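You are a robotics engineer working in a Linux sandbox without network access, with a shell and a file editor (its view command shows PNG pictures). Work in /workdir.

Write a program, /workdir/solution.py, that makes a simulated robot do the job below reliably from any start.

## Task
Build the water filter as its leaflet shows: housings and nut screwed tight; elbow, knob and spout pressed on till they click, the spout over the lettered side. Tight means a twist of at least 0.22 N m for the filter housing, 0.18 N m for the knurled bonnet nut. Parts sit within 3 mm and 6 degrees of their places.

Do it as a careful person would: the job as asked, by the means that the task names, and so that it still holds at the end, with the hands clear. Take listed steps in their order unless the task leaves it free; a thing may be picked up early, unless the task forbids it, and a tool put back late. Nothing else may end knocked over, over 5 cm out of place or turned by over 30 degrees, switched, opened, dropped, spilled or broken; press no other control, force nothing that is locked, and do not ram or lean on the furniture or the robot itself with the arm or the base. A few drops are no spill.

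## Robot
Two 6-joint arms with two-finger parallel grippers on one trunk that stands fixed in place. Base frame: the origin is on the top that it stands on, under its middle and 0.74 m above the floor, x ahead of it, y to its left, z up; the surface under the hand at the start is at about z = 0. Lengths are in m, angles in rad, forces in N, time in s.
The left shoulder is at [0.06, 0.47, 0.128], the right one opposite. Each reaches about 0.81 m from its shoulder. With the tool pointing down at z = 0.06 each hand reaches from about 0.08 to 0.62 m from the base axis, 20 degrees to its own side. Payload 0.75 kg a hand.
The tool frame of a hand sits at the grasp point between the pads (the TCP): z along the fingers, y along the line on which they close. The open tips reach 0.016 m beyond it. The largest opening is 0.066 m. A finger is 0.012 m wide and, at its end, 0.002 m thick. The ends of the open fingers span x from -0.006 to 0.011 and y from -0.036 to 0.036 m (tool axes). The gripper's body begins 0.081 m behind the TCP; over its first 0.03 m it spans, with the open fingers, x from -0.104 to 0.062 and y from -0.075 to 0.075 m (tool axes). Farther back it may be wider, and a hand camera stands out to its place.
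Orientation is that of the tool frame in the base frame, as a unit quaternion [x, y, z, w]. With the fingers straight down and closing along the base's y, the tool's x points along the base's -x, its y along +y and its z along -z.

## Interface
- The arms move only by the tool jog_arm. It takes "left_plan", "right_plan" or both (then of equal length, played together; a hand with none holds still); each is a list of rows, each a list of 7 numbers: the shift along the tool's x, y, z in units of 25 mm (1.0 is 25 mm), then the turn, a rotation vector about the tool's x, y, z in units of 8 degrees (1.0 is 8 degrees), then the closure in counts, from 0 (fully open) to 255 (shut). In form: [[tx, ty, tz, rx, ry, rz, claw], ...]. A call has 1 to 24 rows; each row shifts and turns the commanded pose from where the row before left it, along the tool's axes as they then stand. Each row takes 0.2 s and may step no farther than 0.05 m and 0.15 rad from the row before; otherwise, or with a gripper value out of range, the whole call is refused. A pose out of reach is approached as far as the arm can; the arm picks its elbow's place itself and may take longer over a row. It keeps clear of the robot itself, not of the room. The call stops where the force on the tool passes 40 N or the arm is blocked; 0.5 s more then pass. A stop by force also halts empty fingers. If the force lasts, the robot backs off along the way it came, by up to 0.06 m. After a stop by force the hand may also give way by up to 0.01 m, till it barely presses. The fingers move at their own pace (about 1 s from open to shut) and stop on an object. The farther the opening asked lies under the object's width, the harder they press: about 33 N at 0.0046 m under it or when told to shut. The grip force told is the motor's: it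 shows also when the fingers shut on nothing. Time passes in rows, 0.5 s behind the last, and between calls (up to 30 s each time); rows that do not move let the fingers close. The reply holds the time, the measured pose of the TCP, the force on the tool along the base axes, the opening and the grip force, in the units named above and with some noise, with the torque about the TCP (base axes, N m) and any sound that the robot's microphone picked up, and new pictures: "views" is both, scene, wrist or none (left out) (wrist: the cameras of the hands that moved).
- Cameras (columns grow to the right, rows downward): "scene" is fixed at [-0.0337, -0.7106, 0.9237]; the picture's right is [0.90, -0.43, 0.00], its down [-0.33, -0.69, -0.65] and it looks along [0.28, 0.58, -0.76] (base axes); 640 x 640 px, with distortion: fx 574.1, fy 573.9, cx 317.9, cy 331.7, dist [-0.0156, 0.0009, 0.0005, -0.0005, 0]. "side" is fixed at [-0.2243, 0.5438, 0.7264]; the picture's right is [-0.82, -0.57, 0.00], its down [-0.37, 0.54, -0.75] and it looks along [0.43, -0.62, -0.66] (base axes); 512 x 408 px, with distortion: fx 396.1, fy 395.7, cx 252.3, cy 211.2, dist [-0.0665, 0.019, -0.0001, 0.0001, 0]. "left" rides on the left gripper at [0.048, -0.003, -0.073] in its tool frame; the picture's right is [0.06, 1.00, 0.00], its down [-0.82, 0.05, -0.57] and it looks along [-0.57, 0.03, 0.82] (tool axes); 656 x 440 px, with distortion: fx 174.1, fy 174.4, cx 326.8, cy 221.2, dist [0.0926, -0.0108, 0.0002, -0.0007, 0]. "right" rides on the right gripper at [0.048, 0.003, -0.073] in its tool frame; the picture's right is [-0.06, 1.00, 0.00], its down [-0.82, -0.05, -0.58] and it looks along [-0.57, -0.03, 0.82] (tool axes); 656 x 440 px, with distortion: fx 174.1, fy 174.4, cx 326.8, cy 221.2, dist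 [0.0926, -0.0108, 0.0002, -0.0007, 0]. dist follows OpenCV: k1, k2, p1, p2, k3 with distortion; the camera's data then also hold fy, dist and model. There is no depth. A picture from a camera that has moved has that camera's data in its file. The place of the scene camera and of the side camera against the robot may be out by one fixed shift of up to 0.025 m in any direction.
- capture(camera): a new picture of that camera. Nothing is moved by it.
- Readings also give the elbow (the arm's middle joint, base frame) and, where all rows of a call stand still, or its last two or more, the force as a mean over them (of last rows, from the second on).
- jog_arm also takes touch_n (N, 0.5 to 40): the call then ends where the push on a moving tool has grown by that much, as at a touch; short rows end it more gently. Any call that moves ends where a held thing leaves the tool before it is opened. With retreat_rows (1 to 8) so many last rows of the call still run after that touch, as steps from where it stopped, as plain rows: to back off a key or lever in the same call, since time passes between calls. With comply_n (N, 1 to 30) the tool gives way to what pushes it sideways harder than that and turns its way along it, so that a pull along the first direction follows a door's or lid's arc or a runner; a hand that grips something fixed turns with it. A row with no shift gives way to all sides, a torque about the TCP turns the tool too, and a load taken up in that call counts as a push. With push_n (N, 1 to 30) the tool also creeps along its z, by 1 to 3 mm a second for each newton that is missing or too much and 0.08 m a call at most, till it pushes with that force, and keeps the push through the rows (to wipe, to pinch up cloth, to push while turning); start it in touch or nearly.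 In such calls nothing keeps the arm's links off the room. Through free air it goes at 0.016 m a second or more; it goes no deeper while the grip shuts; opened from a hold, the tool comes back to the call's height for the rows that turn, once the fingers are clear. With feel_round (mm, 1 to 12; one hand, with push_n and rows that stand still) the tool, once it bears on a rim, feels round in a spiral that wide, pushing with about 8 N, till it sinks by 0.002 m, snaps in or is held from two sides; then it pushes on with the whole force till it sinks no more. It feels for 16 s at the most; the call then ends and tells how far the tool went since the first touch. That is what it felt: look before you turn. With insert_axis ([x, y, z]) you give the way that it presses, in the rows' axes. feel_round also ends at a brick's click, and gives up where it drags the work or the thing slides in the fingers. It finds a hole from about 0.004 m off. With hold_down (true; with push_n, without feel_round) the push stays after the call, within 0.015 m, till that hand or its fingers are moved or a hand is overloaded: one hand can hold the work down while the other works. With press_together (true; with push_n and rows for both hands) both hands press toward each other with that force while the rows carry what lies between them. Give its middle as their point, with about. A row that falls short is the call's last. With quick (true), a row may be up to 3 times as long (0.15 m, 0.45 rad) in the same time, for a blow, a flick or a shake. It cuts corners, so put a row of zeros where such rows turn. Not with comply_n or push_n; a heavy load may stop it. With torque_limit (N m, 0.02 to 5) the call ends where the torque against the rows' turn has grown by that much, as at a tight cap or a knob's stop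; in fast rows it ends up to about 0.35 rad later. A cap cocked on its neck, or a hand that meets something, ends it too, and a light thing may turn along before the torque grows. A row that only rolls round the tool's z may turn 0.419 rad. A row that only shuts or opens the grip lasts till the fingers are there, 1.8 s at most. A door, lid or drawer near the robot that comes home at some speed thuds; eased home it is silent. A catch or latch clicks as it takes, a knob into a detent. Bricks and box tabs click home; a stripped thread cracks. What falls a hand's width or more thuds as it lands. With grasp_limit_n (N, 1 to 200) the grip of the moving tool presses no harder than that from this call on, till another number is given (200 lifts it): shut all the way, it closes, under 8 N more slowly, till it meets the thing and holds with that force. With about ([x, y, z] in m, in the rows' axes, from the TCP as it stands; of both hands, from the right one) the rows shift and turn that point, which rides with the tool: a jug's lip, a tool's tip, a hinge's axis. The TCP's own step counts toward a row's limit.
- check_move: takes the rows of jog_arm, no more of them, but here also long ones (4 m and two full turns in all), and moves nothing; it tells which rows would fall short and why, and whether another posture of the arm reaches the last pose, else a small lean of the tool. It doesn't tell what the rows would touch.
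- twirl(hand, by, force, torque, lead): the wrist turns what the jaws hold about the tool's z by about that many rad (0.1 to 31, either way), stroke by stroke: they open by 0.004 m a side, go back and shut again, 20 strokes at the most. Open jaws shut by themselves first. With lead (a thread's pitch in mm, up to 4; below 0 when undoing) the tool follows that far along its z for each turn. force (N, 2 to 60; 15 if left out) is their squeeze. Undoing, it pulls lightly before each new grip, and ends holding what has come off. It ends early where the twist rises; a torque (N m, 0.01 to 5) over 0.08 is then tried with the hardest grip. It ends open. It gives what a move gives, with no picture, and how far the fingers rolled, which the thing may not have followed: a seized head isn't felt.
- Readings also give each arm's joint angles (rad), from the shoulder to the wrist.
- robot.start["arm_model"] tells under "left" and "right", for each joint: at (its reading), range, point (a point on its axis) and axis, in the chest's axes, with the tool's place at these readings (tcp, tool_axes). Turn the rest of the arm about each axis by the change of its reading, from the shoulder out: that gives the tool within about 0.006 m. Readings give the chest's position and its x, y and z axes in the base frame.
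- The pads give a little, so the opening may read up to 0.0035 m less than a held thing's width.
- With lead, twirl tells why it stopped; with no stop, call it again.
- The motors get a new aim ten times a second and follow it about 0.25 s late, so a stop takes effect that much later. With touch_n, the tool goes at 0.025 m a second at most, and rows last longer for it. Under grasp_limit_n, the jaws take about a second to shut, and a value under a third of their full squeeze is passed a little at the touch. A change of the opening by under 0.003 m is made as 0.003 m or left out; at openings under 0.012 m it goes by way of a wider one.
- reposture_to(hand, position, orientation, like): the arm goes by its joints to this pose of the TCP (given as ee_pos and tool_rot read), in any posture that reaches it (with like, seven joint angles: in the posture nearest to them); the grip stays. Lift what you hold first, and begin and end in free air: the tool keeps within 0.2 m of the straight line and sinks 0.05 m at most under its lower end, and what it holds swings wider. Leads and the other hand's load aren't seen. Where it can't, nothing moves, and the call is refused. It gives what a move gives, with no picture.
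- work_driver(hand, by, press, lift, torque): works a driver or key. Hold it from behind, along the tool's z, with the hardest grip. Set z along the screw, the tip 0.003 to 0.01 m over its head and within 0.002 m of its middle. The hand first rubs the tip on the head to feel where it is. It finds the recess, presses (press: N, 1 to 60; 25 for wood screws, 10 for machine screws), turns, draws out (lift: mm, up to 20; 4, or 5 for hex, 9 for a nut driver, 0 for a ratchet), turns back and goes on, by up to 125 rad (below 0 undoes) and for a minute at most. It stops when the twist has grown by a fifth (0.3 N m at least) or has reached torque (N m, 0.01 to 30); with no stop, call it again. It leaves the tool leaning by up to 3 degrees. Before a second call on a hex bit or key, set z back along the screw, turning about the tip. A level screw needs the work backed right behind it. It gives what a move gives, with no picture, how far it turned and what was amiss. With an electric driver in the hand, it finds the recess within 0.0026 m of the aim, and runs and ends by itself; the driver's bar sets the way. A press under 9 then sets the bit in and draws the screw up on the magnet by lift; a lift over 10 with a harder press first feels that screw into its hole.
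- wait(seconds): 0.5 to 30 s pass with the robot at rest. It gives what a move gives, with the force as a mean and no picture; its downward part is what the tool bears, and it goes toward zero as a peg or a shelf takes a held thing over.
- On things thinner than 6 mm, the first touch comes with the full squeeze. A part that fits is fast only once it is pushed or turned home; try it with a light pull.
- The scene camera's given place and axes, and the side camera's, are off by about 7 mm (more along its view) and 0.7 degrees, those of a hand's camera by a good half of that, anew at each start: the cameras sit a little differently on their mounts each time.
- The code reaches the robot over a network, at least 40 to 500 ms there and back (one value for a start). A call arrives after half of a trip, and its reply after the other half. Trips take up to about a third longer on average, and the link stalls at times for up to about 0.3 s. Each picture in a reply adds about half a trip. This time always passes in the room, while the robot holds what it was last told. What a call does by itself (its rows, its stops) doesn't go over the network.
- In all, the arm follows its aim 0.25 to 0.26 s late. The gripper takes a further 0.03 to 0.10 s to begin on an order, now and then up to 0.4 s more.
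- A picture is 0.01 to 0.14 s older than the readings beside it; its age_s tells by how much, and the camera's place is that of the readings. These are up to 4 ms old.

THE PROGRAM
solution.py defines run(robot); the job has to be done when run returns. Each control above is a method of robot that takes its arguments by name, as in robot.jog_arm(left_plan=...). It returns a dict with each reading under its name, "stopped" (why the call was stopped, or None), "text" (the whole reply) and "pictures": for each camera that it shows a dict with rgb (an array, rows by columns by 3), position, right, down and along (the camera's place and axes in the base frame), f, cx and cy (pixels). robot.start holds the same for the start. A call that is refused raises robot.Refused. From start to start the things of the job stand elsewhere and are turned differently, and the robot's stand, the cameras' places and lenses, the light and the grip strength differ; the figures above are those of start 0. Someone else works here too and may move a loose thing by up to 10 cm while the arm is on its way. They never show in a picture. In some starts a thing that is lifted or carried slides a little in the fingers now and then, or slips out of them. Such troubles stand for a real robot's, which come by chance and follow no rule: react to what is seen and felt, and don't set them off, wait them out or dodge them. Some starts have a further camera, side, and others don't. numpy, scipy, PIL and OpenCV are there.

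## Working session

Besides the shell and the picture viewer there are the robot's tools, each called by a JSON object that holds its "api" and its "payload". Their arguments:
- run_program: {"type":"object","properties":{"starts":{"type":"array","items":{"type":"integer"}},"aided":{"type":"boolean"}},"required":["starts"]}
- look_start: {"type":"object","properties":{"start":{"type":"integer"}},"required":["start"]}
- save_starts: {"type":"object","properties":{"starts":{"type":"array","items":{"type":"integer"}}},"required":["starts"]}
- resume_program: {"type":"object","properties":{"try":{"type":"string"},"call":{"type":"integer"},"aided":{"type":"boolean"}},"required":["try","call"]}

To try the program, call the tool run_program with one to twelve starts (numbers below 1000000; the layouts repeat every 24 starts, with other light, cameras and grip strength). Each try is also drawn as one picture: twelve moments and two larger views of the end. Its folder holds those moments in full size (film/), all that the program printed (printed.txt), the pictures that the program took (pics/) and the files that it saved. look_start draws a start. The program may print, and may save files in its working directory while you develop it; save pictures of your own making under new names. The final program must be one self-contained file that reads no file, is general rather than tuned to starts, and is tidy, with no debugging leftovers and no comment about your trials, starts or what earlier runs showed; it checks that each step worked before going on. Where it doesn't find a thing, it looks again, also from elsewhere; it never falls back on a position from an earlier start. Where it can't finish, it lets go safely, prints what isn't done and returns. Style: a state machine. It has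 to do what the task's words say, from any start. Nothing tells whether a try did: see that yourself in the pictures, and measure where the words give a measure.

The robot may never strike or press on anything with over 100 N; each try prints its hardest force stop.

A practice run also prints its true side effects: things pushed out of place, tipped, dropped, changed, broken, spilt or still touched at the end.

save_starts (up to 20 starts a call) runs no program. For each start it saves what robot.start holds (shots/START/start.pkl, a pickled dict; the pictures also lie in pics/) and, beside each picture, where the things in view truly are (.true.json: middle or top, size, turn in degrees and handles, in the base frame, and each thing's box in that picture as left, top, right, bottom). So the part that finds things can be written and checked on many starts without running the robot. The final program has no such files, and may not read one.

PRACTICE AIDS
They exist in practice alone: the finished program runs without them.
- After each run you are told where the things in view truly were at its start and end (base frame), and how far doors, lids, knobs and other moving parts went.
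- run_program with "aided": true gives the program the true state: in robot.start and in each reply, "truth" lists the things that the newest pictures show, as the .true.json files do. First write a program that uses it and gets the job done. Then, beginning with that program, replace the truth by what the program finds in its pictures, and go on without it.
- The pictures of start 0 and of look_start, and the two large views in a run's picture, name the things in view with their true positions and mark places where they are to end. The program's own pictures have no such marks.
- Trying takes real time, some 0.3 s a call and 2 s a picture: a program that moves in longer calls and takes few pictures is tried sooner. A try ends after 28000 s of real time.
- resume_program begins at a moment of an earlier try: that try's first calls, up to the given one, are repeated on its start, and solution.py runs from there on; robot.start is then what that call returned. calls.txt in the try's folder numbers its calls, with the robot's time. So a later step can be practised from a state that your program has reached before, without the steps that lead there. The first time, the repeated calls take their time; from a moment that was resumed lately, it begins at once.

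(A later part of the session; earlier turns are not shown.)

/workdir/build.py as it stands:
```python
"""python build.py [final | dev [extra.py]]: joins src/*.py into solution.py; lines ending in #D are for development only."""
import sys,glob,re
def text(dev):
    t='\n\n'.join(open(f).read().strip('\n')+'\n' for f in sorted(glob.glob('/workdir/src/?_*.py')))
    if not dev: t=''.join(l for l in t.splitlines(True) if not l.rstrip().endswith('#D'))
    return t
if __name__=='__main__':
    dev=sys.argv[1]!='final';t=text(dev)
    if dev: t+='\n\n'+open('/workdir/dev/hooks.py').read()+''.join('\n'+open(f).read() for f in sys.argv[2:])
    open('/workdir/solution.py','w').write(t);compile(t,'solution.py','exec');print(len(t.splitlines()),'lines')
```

```bash
cd /workdir && cat src/i_job.py
```

```text
# ------------------------------------------------------------------ the job

PATIENCE = 9    # mishaps in one step, after which the job is given up
AWKWARD = 45    # the cost over which a plan is no good
SNUG = 0.16     # N m: a twist that shows a thread to be run down
LEANS = np.array([0, -10, 10, -20, 20, -30]) * DEG
ALL_LEANS = np.arange(-150, 151, 7.5) * DEG


class Job:
    """The state machine: each state is a method that gives the next one."""

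    def __init__(self, robot):
        self.robot = robot
        self.arms = [Arm(robot, "left"), Arm(robot, "right")]
        self.base = Thing("base")
        self.steps = [(step, Thing(step.kind)) for step in STEPS]
        self.todo = list(self.steps)
        self.room = Room(self.arms, [Thing("robot", pose()), Thing("leaflet"), self.base, Thing("rack")]
                         + [part for _, part in self.todo])
        self.views = []      # those from the lookouts, till the arms are calibrated
        self.fitted = {}     # the parts that are in, with their places in the base's axes
        self.lost = {}       # the parts to look for, with their last places
        self.leads = []      # the spots that have been looked at in vain in this step
        self.tried = set()   # the parts that have been brought to their seats
        self.flaws = []      # what has gone wrong for good
        self.mishaps = 0     # in this step
        self.setbacks = 0    # how often a finished step has come undone
        self.step = self.part = self.plan = self.arm = None
        self.held = None     # the part's pose in the tool's axes, as measured
        self.sketch = None   # its outline as it looked when the fingers shut
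        self.offset = np.zeros(3)    # how far the seat is seen to lie off its station

    def run(self):
        state = self.look_around
        state = resumed(self) or state  #D
        while state:
            try:
                checkpoint(self, state)  #D
                state = state()
            except (Trouble, self.robot.Refused, ValueError) as trouble:
                print(f"{self.step.kind if self.step else 'start'}, {state.__name__}: {trouble}"[:90])
                note("TROUBLE", traceback.format_exc() if isinstance(trouble, ValueError) else trouble)  #D
                self.mishaps += 1
                hopeless = self.mishaps - PATIENCE - 3
                state = self.recover if hopeless < 0 else self.abandon if hopeless == 0 else None
        undone = self.flaws + [step.kind for step, _ in self.todo]
        print("Not done: " + ", ".join(undone) if undone else "The filter is built.")

    # ---- what is where

    def target(self, height, angle=None):
        """The place of the part over its station."""
        if angle is None:
            angle = self.plan.turn if self.plan else 0
        return self.base.place @ pose([self.step.station * MM, 0, height * MM]) @ spun(angle)

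    def height(self, point):
        return carry(self.arm.tool(), point)[2] / MM - self.base.place[2, 3] / MM

    def askew(self):
        """How far the held part points off its direction, if it has one."""
        if self.held is None or self.part.shape.round or self.plan.rest is not None:
            return 0.0
        return heading(inverse(self.base.place) @ self.arm.tool() @ self.held)

    def stack(self):
        """The parts that are in at this step's station, from the bottom up."""
        return [part for part, seat in self.fitted.items() if abs(seat[0, 3] / MM - self.step.station) < 5]

    def bare_cartridges(self):
        """The cartridges that are in with no housing over them, each with its stopper."""
        columns = [[part for step, part in self.steps if step.station == station] for station in (SEDIMENT, CARBON)]
        return [(cartridge, stopper) for _, cartridge, stopper, housing in columns
                if cartridge in self.fitted and housing not in self.tried]

    def clicked(self):
        return any("snap" in arm.heard for arm in self.arms)

    def place_base(self, place):
        self.base.place = place
        for part, seat in self.fitted.items():
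            part.place = place @ seat

    def place_in_base(self, place):
        self.part.place, self.fitted[self.part] = place, inverse(self.base.place) @ place

    def lose(self, part):
        self.fitted.pop(part, None)
        self.lost.setdefault(part, part.place)
        part.place = None

    def track_base(self, *views):
        """Measures the base anew; if it is not about where it was, looks for it farther off."""
        shape, last, others = self.base.shape, self.base.place, self.room.around(self.base)
        slack = (4, 4, 1, 0.15, 0.15, 2)
        turned = [raised(last, up * MM) @ spun(angle * DEG) for angle in range(-2, 3) for up in (-1.5, 1.5)]
        starts = [last] + [start for _, start in slide(views, shape, turned, grid(8 * MM, 1.33 * MM), others)[:3]]
        place = max((fit(views, shape, last, slack, others, start=start)[0] for start in starts),
                    key=lambda place: likeness(views, shape, place, others=others)[0] - 3 * norm((place - last)[:3, 3]))
        note("base moved", np.round(to_twist(inverse(last) @ place) / MM, 1), likeness(views, shape, place, others=others))  #D
        if likeness(views, shape, place, others=others)[0] > 0.2:
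            return self.place_base(place)
        _, start = slide(views, shape, [last @ spun(a * DEG) for a in range(-45, 46, 3)], grid(0.12, 6 * MM), blur=3.0)[0]
        place, _ = fit(views, shape, start, slack, reaches=(6, 4, 3, 2, 2))
        if likeness(views, shape, place)[0] > 0.3:
            self.place_base(place)
        raise Trouble("the base is not where it was")

    def watch(self, view):
        """Sees that the tall loose parts which the view shows are still in their places."""
        for _, part in self.todo[1:]:
            others = self.room.around(part)
            if part.place is not None and part.shape.radius > 0.04 and visibility(view, part.middle(), others) > 0.7:
                score, _ = slide([view], part.shape, [part.place], grid(12 * MM, 2 * MM), others)[0]
                note("watch", part.kind, round(score, 2))  #D
                if score < 0.13:
                    self.lose(part)
                    raise Trouble(f"a {part.kind} has been moved")

    def close_ups(self, part):
        views = self.room.circle(part.middle(), 0.06 + 1.3 * part.shape.radius)
        for view in views: snap(self, view, "close", part)  #D
        return views

    def doubt(self, part, last, place):
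        """What speaks against finding the part there: it is far from its last place, out of reach or was a false lead."""
        middle = carry(place, part.shape.middle)
        far = 0 if last is None else norm(middle[:2] - last[:2, 3])
        return (0.08 * ramp(far, 0.12, 0.3) + 0.3 * ramp(middle[0], 0.48, 0.56)
                + 0.05 * sum(norm(middle - lead) < 0.04 for lead in self.leads))

    def study(self, part, guesses, doubt=lambda place: 0):
        """Looks at the guessed places from close by and puts the part where it is seen best, if anywhere."""
        found = [(-np.inf, None)]
        for part.place in guesses:
            views = self.close_ups(part)
            score, place = identify(views, part, self.room.around(part)) if views else (0, None)
            if score > (0.28 if part.shape.colours else 0.32):
                found = ranked(found + [(score - doubt(place), place)])
            else:
                self.leads.append(part.middle())
            if found[0][0] > 0.4:
                break
        part.place = found[0][1]
        note("STUDY", part.kind, round(found[0][0], 2), part.place is not None and (np.round(part.middle() / MM), round(tilt(part.place) / DEG)))  #D
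        if part.place is not None and views: snap(self, views[-1], "studied", part)  #D
        return part.place is not None

    def measure(self, closely):
        """Where the part is seen at its station: that place, its likeness there and that in its seat."""
        step, part = self.step, self.part
        self.place_in_base(self.target(step.seat))
        self.arm.set_opening(OPENING)
        views = closely and self.close_ups(part) or [self.arm.look()]
        self.track_base(*views)
        seat, others = part.place, self.room.around(part)
        places = [raised(seat, up * MM) @ spun(angle * DEG) for up in np.arange(0, step.entry - step.seat + 3, 1.5)
                  for angle in ([0] if part.shape.round else range(-180, 180, 4))]
        if not part.shape.round:    # it may lean while it is loose
            _, start = slide(views, part.shape, places, grid(0, MM), others, 2.0)[0]
            places = [start @ pose(axes=turn((tip + Z * angle) * DEG)) for tip in grid(6, 1.5) for angle in (-4, 0, 4)]
        _, start = slide(views, part.shape, places, grid(0.7 * MM, 0.7 * MM), others)[0]
        place, _ = fit(views, part.shape, start, (0.7, 0.7, 10, 1, 1, 10), others)
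        score, seated = (likeness(views, part.shape, each, others=others)[0] for each in (place, seat))
        note("INSPECT", step.kind, round(score, 2), np.round(to_twist(inverse(seat) @ place) / np.repeat([MM, DEG], 3), 1), "at seat", round(seated, 2)); snap(self, views[-1], "after")  #D
        if score < 0.22 and not closely:
            return self.measure(True)
        return place, score, seated

    # ---- planning

    def takes(self, grips, leans):
        """The ways in which an arm can take the part."""
        part = self.part
        for arm, grip, lean in product(self.arms, grips, leans):
            gap = min((grip.width + 18) * MM, OPENING)
            for spin in np.array(grip.spins) * DEG:
                hold = grip.tool(spin, lean)
                cost = self.room.effort(arm, part.place @ hold, 0.035, gap, part, 3 if part in self.fitted else 8)
                cost += grip.cost + 3 * abs(np.sin(spin)) * (part.kind == "gasket")    # its rest leaves room at the sides
                if cost < AWKWARD and fits_hand(part.shape, hold, gap):
                    yield Plan(cost, arm, grip, spin, lean)

    def seatings(self, takes):
        """Completes each take with the best way into the seat."""
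        bottom = max(self.step.seat, self.step.lowest)

        @lru_cache(None)
        def effort(arm, grip, spin, lean):
            end = self.target(bottom, 0) @ grip.tool(spin, lean)
            cost = self.room.effort(arm, end, (self.step.clear + 14 - bottom) * MM, (grip.width + 6) * MM, self.part)
            return cost + abs(lean / DEG - grip.lean) / 12 - abs(end[:3, 1] @ self.base.place[:3, 0])

        for take in takes:
            spins = np.array(take.grip.spins) * DEG if self.part.shape.round else [take.spin]
            cost, spin = min((effort(take.arm, take.grip, spin, take.lean), spin) for spin in spins)
            yield replace(take, cost=take.cost + cost, turn=spin - take.spin)

    def set_downs(self, takes):
        """Completes the best takes with a free spot where the part is stood up or, if it has a peg, laid handily."""
        part, shape = self.part, self.part.shape
        spots = list(self.room.free_spots(part, part.middle(), self.target(0, 0)[:3, 3]))
        for take in sorted(takes, key=lambda take: take.cost + abs(take.lean) / (8 * DEG))[:12]:
            gap, plans = (take.grip.width + 12) * MM, []
            leans = {np.clip(take.lean + side * 90 * DEG * bool(shape.peg), -most, most)
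                     for side in (-1, 1) for most in np.arange(22.5, 61, 7.5) * DEG}
            for (rank, spot), yaw, lean in product(enumerate(spots), np.arange(0, 360, 45) * DEG, leans):
                rest = pose(axes=pointing(yaw, lean) @ take.hold()[:3, :3].T) @ pose(-shape.middle)
                rest = pose(spot - Z * carry(rest, shape.hull)[:, 2].min()) @ rest
                cost = take.cost + rank / 2 + self.room.effort(take.arm, rest @ take.hold(), 0.035, gap, part)
                if shape.peg:
                    again = rest @ take.grip.tool(take.spin, np.clip(take.lean, -45 * DEG, 45 * DEG))
                    cost += 10 * abs(rest[2, 2]) + min(self.room.effort(take.arm, again, 0.035, gap, part), 12)
                else:
                    cost += min(tilt(rest) / (2 * DEG), 8 + tilt(rest) / (8 * DEG))
                plans.append(replace(take, cost=cost, rest=rest))
            yield min(plans, key=lambda plan: plan.cost)

    def adopt(self, plans, most):
        """Takes up the best plan that the robot's body allows; after mishaps, chance has a say."""
        chance, best = np.random.default_rng(self.mishaps), None
        plans = [replace(plan, cost=plan.cost + max(self.mishaps - 1, 0) * chance.random()) for plan in plans]
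        for plan in sorted(plans, key=lambda plan: plan.cost):
            if plan.cost < most:
                self.use(plan.arm)
                end = self.target(self.step.entry, plan.turn) if plan.rest is None else plan.rest
                leeway = min(plan.arm.leeway(place @ plan.hold()) for place in (self.part.place, end))
                cost = plan.cost + 15 * ramp(leeway, 14 * MM, 2 * MM) ** 2
                if leeway and cost < most:
                    most, best = cost, plan
                    note("PLAN", self.step.kind, plan.arm.name, round(cost, 1), "leeway", leeway / MM, "tips", plan.grip.tips, "lean", round(plan.lean / DEG), "yaws", round(heading(-self.part.place @ plan.hold()) / DEG), round(heading(-end @ plan.hold()) / DEG), "rest", plan.rest is not None and (np.round(end[:3, 3] / MM), round(tilt(end) / DEG)))  #D
        if best:
            self.plan = best
            self.use(best.arm)
        return best

    def sweep(self):
        """The arm, the lean and the run of the hand's turns that give the best stroke on a thread."""
        grip, spins, sweeps = self.step.grip(), np.arange(720, 0, -7.5) * DEG, []
        for arm, lean in product(self.arms, np.array([0, 15, -15, 20, -20, 25, -25, 30, -30, 35, -35]) * DEG):
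            tools = [self.part.place @ grip.tool(spin, lean) for spin in spins[:48]]
            way = [arm.joints_for(tool) for tool in tools]
            free = self.room.clearance(arm, way, (grip.width + 10) * MM, self.stack(), alone=True)
            good = np.tile((free > 8 * MM) & [arm.reaches(tool) for tool in tools], 2)
            for first, last in np.flatnonzero(np.diff(np.r_[False, good, False])).reshape(-1, 2):
                strain = max(ramp(arm.overreach(tool), -0.1, 0) for tool in (tools * 2)[first:last])
                merit = min(last - first, 14) - abs(lean) / (4 * DEG) - 2 * strain
                sweeps.append((merit, arm, lean, spins[first:last][:40]))
        return max(sweeps, key=lambda sweep: sweep[0])[1:]

    # ---- motions

    def use(self, arm):
        self.arm = arm
        self.room.make_way(arm)

    def hover(self, tool, gap):
        """Takes the empty hand to a pose and looks."""
        self.arm.set_opening(gap * MM)
        return self.room.travel(self.arm, tool, rest=1, look=True)
< truncated lines 262-500 >
...iews, part.shape, self.room.around(), doubt), doubt) and part is self.part:
            raise Trouble("it is nowhere to be seen")
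        return self.choose

    def scrutinise(self):
        """Measures from close by how the part stands or lies."""
        last = self.part.place
        if not self.study(self.part, [last]):
            self.part.place = last
            raise Trouble("it is not where it was")
        return self.choose_grip

    def choose_grip(self):
        """Picks the arm and the grip; a part that cannot go straight to its seat is first put elsewhere."""
        grips, peg, standing = GRIPS[self.step.kind], self.part.shape.peg, tilt(self.part.place) < 15 * DEG
        if standing and self.adopt(self.seatings(self.takes(grips[:1], LEANS)), AWKWARD / 2):
            return self.approach
        takes = list(self.takes(grips if standing or peg else grips[1:] or grips, ALL_LEANS))
        direct = [take for take in takes if peg or take.grip is grips[0]]
        if self.adopt(self.seatings(direct), AWKWARD) or self.adopt(self.set_downs(takes), 1.5 * AWKWARD):
            return self.approach
        raise Trouble("no hand can take it where it is")

    def approach(self):
        """Comes down round the part, measuring it on the way."""
        arm, part, grip, hold = self.arm, self.part, self.plan.grip, self.plan.hold()
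        rises = max(self.headroom(part.place @ hold) + 0.02, 0.035) + np.arange(5) * 0.01
        free = self.room.clearance(arm, [arm.nearest(arm.above(part.place @ hold, up)) for up in rises],
                                   (grip.width + 26) * MM, [part])
        rise, others = rises[np.argmax(free > 0.012)], self.room.around(part)
        slack = (5, 5, 0.4, 0.1, 0.1, 0.1) if part.shape.round and tilt(part.place) < DEG else (5, 5, 0.4, 0.5, 0.5, 3)
        view = self.hover(arm.above(part.place @ hold, rise), grip.width + 26)
        _, start = slide([view], part.shape, [part.place], grid(12 * MM, MM), others)[0]
        place, _ = fit([view], part.shape, part.place, slack, others, start=start)
        note("part moved", np.round(to_twist(inverse(part.place) @ place) / MM, 1), likeness([view], part.shape, place, others=others))  #D
        part.place = place
        snap(self, view, "hover")  #D
        if likeness([view], part.shape, place, others=others)[0] < 0.22:
            raise Trouble("it is not where it was")
        if not self.mishaps:
            self.watch(view)
        arm.set_opening((grip.width + (9 if part.kind == "gasket" else 16)) * MM)
        arm.move(arm.above(part.place @ hold, rise - 0.01))
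        arm.follow([arm.nearest(arm.above(part.place @ hold, up)) for up in np.arange(8 * MM, rise - 0.012, 8 * MM)[::-1]])
        self.creep(Z * FINGERTIP, carry(part.place @ hold, Z * FINGERTIP))
        view = arm.look()
        part.place, _ = fit([view], part.shape, place, slack, others)
        note("part moved", np.round(to_twist(inverse(place) @ part.place) / MM, 1), likeness([view], part.shape, part.place, others=others)); snap(self, view, "at")  #D
        if likeness([view], part.shape, part.place, others=others)[0] < 0.12:
            raise Trouble("it is not between the fingers")
        if self.creep(Z * FINGERTIP, carry(part.place @ hold, Z * FINGERTIP)) > 5 * MM:
            raise Trouble("the hand does not get there")
        return self.grasp

    def grasp(self):
        """Shuts the fingers, notes how the part sits in them and lifts it."""
        arm, part = self.arm, self.part
        arm.set_opening(0)
        view = arm.send([], rest=2, look=True, grasp_limit_n=self.step.squeeze)
        note("gap", arm.gap)  #D
        if not self.plan.grip.fills(arm.gap):
            raise Trouble("the fingers did not close on it")
        self.held = inverse(arm.tool()) @ part.place
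        note("pinch", np.round(carry(self.held @ self.plan.hold(), PINCH) / MM, 1), "gap", arm.gap)  #D
        self.held[1, 3] -= carry(self.held @ self.plan.hold(), PINCH)[1]
        if part.kind == "gasket":
            turns = [Y * a + Z * b for a in range(-15, 16, 5) for b in range(-12, 13, 3)]
            self.held = self.swung(view, part.shape, turns, grid(2 * MM, MM, X, Z), (3, 0.4, 3, 2, 8, 6))[2]
        part.place = arm.tool() @ self.held
        self.sketch = sketch(view, part.shape, part.place)
        snap(self, view, "shut")  #D
        if part in self.fitted and self.plan.rest is None:
            return self.push_home
        self.fitted.pop(part, None)
        self.lift()
        return self.bring if self.plan.rest is None else self.set_down

    def set_down(self):
        """Puts the held part on a free spot of the table."""
        arm, rest, hull = self.arm, self.plan.rest, self.part.shape.hull
        view = self.carry_to(raised(rest, 0.025))
        if self.sketch and self.plan.grip.fills(view.gap):
            self.check_hold(view)
        snap(self, view, "down")  #D
        arm.move(raised(rest, 9 * MM) @ inverse(self.held), 4 * MM)
        self.sink(carry(self.held, hull[carry(rest, hull)[:, 2].argmin()]), -6, 2)
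        self.part.place = arm.tool() @ self.held
        self.let_go()
        self.withdraw()
        self.mishaps += 1
        self.lose(self.part)
        return self.choose

    def regard(self):
        """Sees over a bare spot how a part that has slipped sits in the fingers, and feels its length on the table."""
        arm, part = self.arm, self.part
        spots = [pose(spot, self.target(0)[:3, :3] @ turn(Z * angle * DEG))
                 for spot in self.room.free_spots(part, part.middle(), arm.shoulder) for angle in range(0, 360, 45)]

        def handiest(held):
            return ranked((-self.room.effort(arm, spot @ inverse(held), 0.06, arm.gap, part), spot) for spot in spots)[0]

        view = self.carry_to(raised(handiest(self.held)[1], 0.05))
        turns, shifts = np.outer(range(-48, 49, 3), Y), grid(21 * MM, 1.5 * MM, X, Z)
        _, merit, held = self.swung(view, part.shape, turns, shifts, (6, 0.4, 12, 2, 40, 4))
        ease, spot = handiest(held)
        if merit < 0.2 or ease < -AWKWARD:
            self.plan = next(self.set_downs([self.plan]))
            return self.set_down
        self.held, foot = held, held[:3, 3]
        self.carry_to(raised(spot, 0.025))
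        arm.move(raised(spot, 0.012) @ inverse(held), 4 * MM)
        error = self.sink(foot, -12, 2) * MM    # it lies along the camera's line of sight
        self.held = pose((EYE - foot) * error / (arm.tool()[2, :3] @ (foot - EYE))) @ held
        self.sketch = sketch(view, part.shape, view.tool() @ self.held)
        part.place = view.tool() @ self.held; snap(self, view, "regard")  #D
        self.lift()
        return self.bring

    def bring(self):
        """Carries the part over its seat and measures both once more."""
        arm, step = self.arm, self.step
        self.tried.add(self.part)
        view = self.carry_to(self.target(step.clear + 22))
        self.check_hold(view)
        self.track_base(view)
        snap(self, view, "over")  #D
        self.offset = np.zeros(3)
        if step.kind == "stopper":    # the cartridge under it has play on its spigot
            host = self.stack()[-1]
            seen = fit([view], host.shape, host.place, (1.5, 1.5, 0.3, 0.3, 0.3, 0.1), self.room.around(host))[0]
            self.offset = carry(seen - host.place, Z * 0.085) * [1, 1, 0]
            note("host", self.offset / MM)  #D
        arm.move(self.target(step.clear + 11) @ inverse(self.held), 4 * MM)
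        if step.clear > step.entry:
            self.creep(self.held[:3, 3], self.target(step.clear + 2)[:3, 3])
            arm.move(self.target(min(step.entry + 11, step.clear)) @ inverse(self.held))
        view = arm.look()
        self.check_hold(view)
        self.track_base(view)
        snap(self, view, "near")  #D
        return self.insert

    def insert(self):
        """Feels the part into the mouth of its seat and pushes it down."""
        step, foot = self.step, self.held[:3, 3]
        centre = line = self.target(step.entry + 2)[:3, 3] + self.offset
        self.creep(foot, centre)
        while self.sink(foot, step.caught - 0.6, 2, line) > step.caught and not self.clicked():
            self.peck(foot, centre)
            line = None
        self.check_give()
        off = carry(self.arm.tool(), foot) - centre
        if norm(off[:2]) > 3 * MM:    # it has tipped: the mouth holds its foot while the hand rights it
            self.arm.nudge(foot, unit(off[:2]) * 2 * MM - off[:2], [0], push=1)
        if self.part.shape.round:
            self.sink(foot, step.lowest or step.seat - 6, step.force)
        else:    # it cannot be turned once it has clicked, so it is left loose till its direction has been seen
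            self.rock(step.seat + 4.5)
            self.check_give()
        note("  end", np.round(self.height(foot), 1), self.arm.force, self.arm.torque)  #D
        if norm((carry(self.arm.tool(), foot) - centre)[:2]) > 8 * MM:
            raise Trouble("it has slid off its seat")
        return self.release

    def push_home(self):
        """Turns the part that stands loose in its seat to point the right way, then pushes it till it clicks."""
        self.held = inverse(self.arm.tool()) @ self.base.place @ self.fitted.pop(self.part)
        angle, centre = self.askew(), self.target(0)[:3, 3]
        self.arm.follow([self.arm.nearest(about(centre, turn(Z * -angle * share)) @ self.arm.tool())
                         for share in np.linspace(0, 1, int(abs(angle) / 0.1) + 2)[1:]], push=0.1)
        if abs(angle) < 15 * DEG:
            self.rock(self.step.seat - 6)
        self.mishaps += not self.clicked()
        return self.release

    def release(self):
        self.place_in_base(self.target(max(self.height(self.held[:3, 3]), self.step.seat)))
        self.let_go()
        self.withdraw()
        view = self.arm.look()
        self.track_base(view)
        snap(self, view, "free")  #D
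        return self.fasten

    def fasten(self):
        """Decides what the part in its seat still needs."""
        if self.step.torque:
            return self.screw
        if self.clicked():
            return self.inspect
        return self.sight if not self.part.shape.round else self.press if self.step.press else self.inspect

    def sight(self):
        """Measures which way the part points while it stands loose in its seat."""
        if self.mishaps >= PATIENCE:
            return self.finish
        place, score, _ = self.measure(True)
        if score < 0.22:
            raise Trouble("it is not seen in its seat")
        self.place_in_base(place)
        straight = abs(heading(self.fitted[self.part])) < 3 * DEG
        return self.press if straight and self.step.press and self.mishaps % 3 == 2 else self.choose_grip

    def press(self):
        """Presses the part home, from a second side if once is not enough."""
        step, turns, height = self.step, [], np.inf
        while len(turns) < 2 and not self.clicked() and (step.clicks or height > step.seat + 2):
            reached, yaw = self.press_once(turns)
            turns, height = turns + [yaw], min(height, reached)
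        if not self.clicked() and (step.clicks or abs(height - step.seat) > 4):
            raise Trouble("it does not go home")
        return self.inspect

    def screw(self):
        """Runs the part down its thread with a light grip, then tightens it degree by degree."""
        step, part, grip = self.step, self.part, self.step.grip()
        self.place_in_base(self.target((self.fitted[part][2, 3] / MM + step.seat) / 2))    # half way down its thread
        arm, lean, spins = self.sweep()
        note("SWEEP", arm.name, lean / DEG, len(spins))  #D
        self.use(arm)
        holds, twist = [grip.tool(spin, lean) for spin in spins], 0
        self.track_base(self.hover(raised(part.place @ holds[0], 0.03), grip.width + 12))
        arm.move(raised(part.place @ holds[0], 6 * MM))
        for _ in range(int(5 * 2 * np.pi / np.ptp(spins)) + 2):
            if twist < SNUG:
                twist = self.stroke(np.array_split(spins[1:], len(spins) // 7 + 1), lean, 20, SNUG)
            else:
                twist = self.stroke(spins[0] - np.arange(1, 11)[:, None] * DEG, lean, 200, step.torque + 0.2)
                if twist > step.torque + 0.08:
                    arm.move(raised(arm.tool(), 0.04))
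                    return self.inspect
            reached = np.argmin([norm(to_twist(inverse(part.place @ hold) @ arm.tool())) for hold in holds])
            back = [arm.nearest(raised(part.place @ hold, 4 * MM)) for hold in holds[reached::-1]]
            self.track_base(arm.follow(back, rest=1, look=True))
        raise Trouble("it does not get tight")

    def inspect(self):
        """Sees that the part is down in its seat and points the right way."""
        step, part = self.step, self.part
        place, score, seated = self.measure(not part.shape.round or step.hidden or self.mishaps)
        if score < 0.2 and not step.hidden and not self.clicked():
            raise Trouble("it is not seen in its seat")
        sure = score > max(0.25, 1.3 * seated)
        if sure and (place - part.place)[2, 3] > 5 * MM and not step.press and not self.clicked():
            raise Trouble("it is not down in its seat")
        if not part.shape.round and abs(heading(inverse(part.place) @ place)) > 6 * DEG:
            self.flaws.append(f"the {step.kind} does not point the right way")
        self.todo.pop(0)
        self.plan, self.mishaps, self.leads, part.shape = None, 0, [], SHAPES[part.kind]
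        for arm in self.arms:
            arm.heard = ""
        return self.choose

    def recover(self):
        """After a mishap: tries again with a part that is still held, else draws back and looks for it."""
        if self.held is not None:
            self.arm.send([], rest=2)
            self.part.place = self.arm.tool() @ self.held
            if self.clicked():
                return self.release
            if self.arm.gap > 2.5 * MM:
                self.lift()
                firm = self.plan.grip.fills(self.arm.gap) and self.plan.rest is None
                if firm and self.mishaps % 4 and self.mishaps < PATIENCE:
                    return self.bring if self.sketch else self.regard
                self.plan = next(self.set_downs([self.plan]))
                return self.set_down
        for self.arm in sorted(self.arms, key=lambda arm: arm is self.arm):
            self.let_go()
            self.arm.rise()
        if self.part:
            self.lose(self.part)
        return self.choose

    def finish(self):
        for arm in sorted(self.arms, key=lambda arm: arm.tool()[2, 3]):
            self.room.park(arm)

    def abandon(self):
        """The last resort when even drawing back fails."""
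        for arm in self.arms:
            arm.set_opening(OPENING)
            arm.send([], rest=1)


def run(robot):
    Job(robot).run()
```

```bash
cd /workdir && python build.py dev && cp -r src bak/src_048 && tail -5 solution.py && free -m
```

```text
2269 lines
    PF=open('pngs.pkl','wb');NF=open('notes.txt','w');job=Job(Proxy(robot))
    try: main(job)
    except Halt: pass
    except Exception: note(traceback.format_exc());print(traceback.format_exc()[-70:])
    finally: PF.close();pickle.dump(LOG,open('log.pkl','wb'));pickle.dump(dict(snaps=SNAPS,check=CHECK),open('snaps.pkl','wb'))
               total        used        free      shared  buff/cache   available
Mem:            3984         345        3645          13         215        3638
Swap:              0           0           0
```

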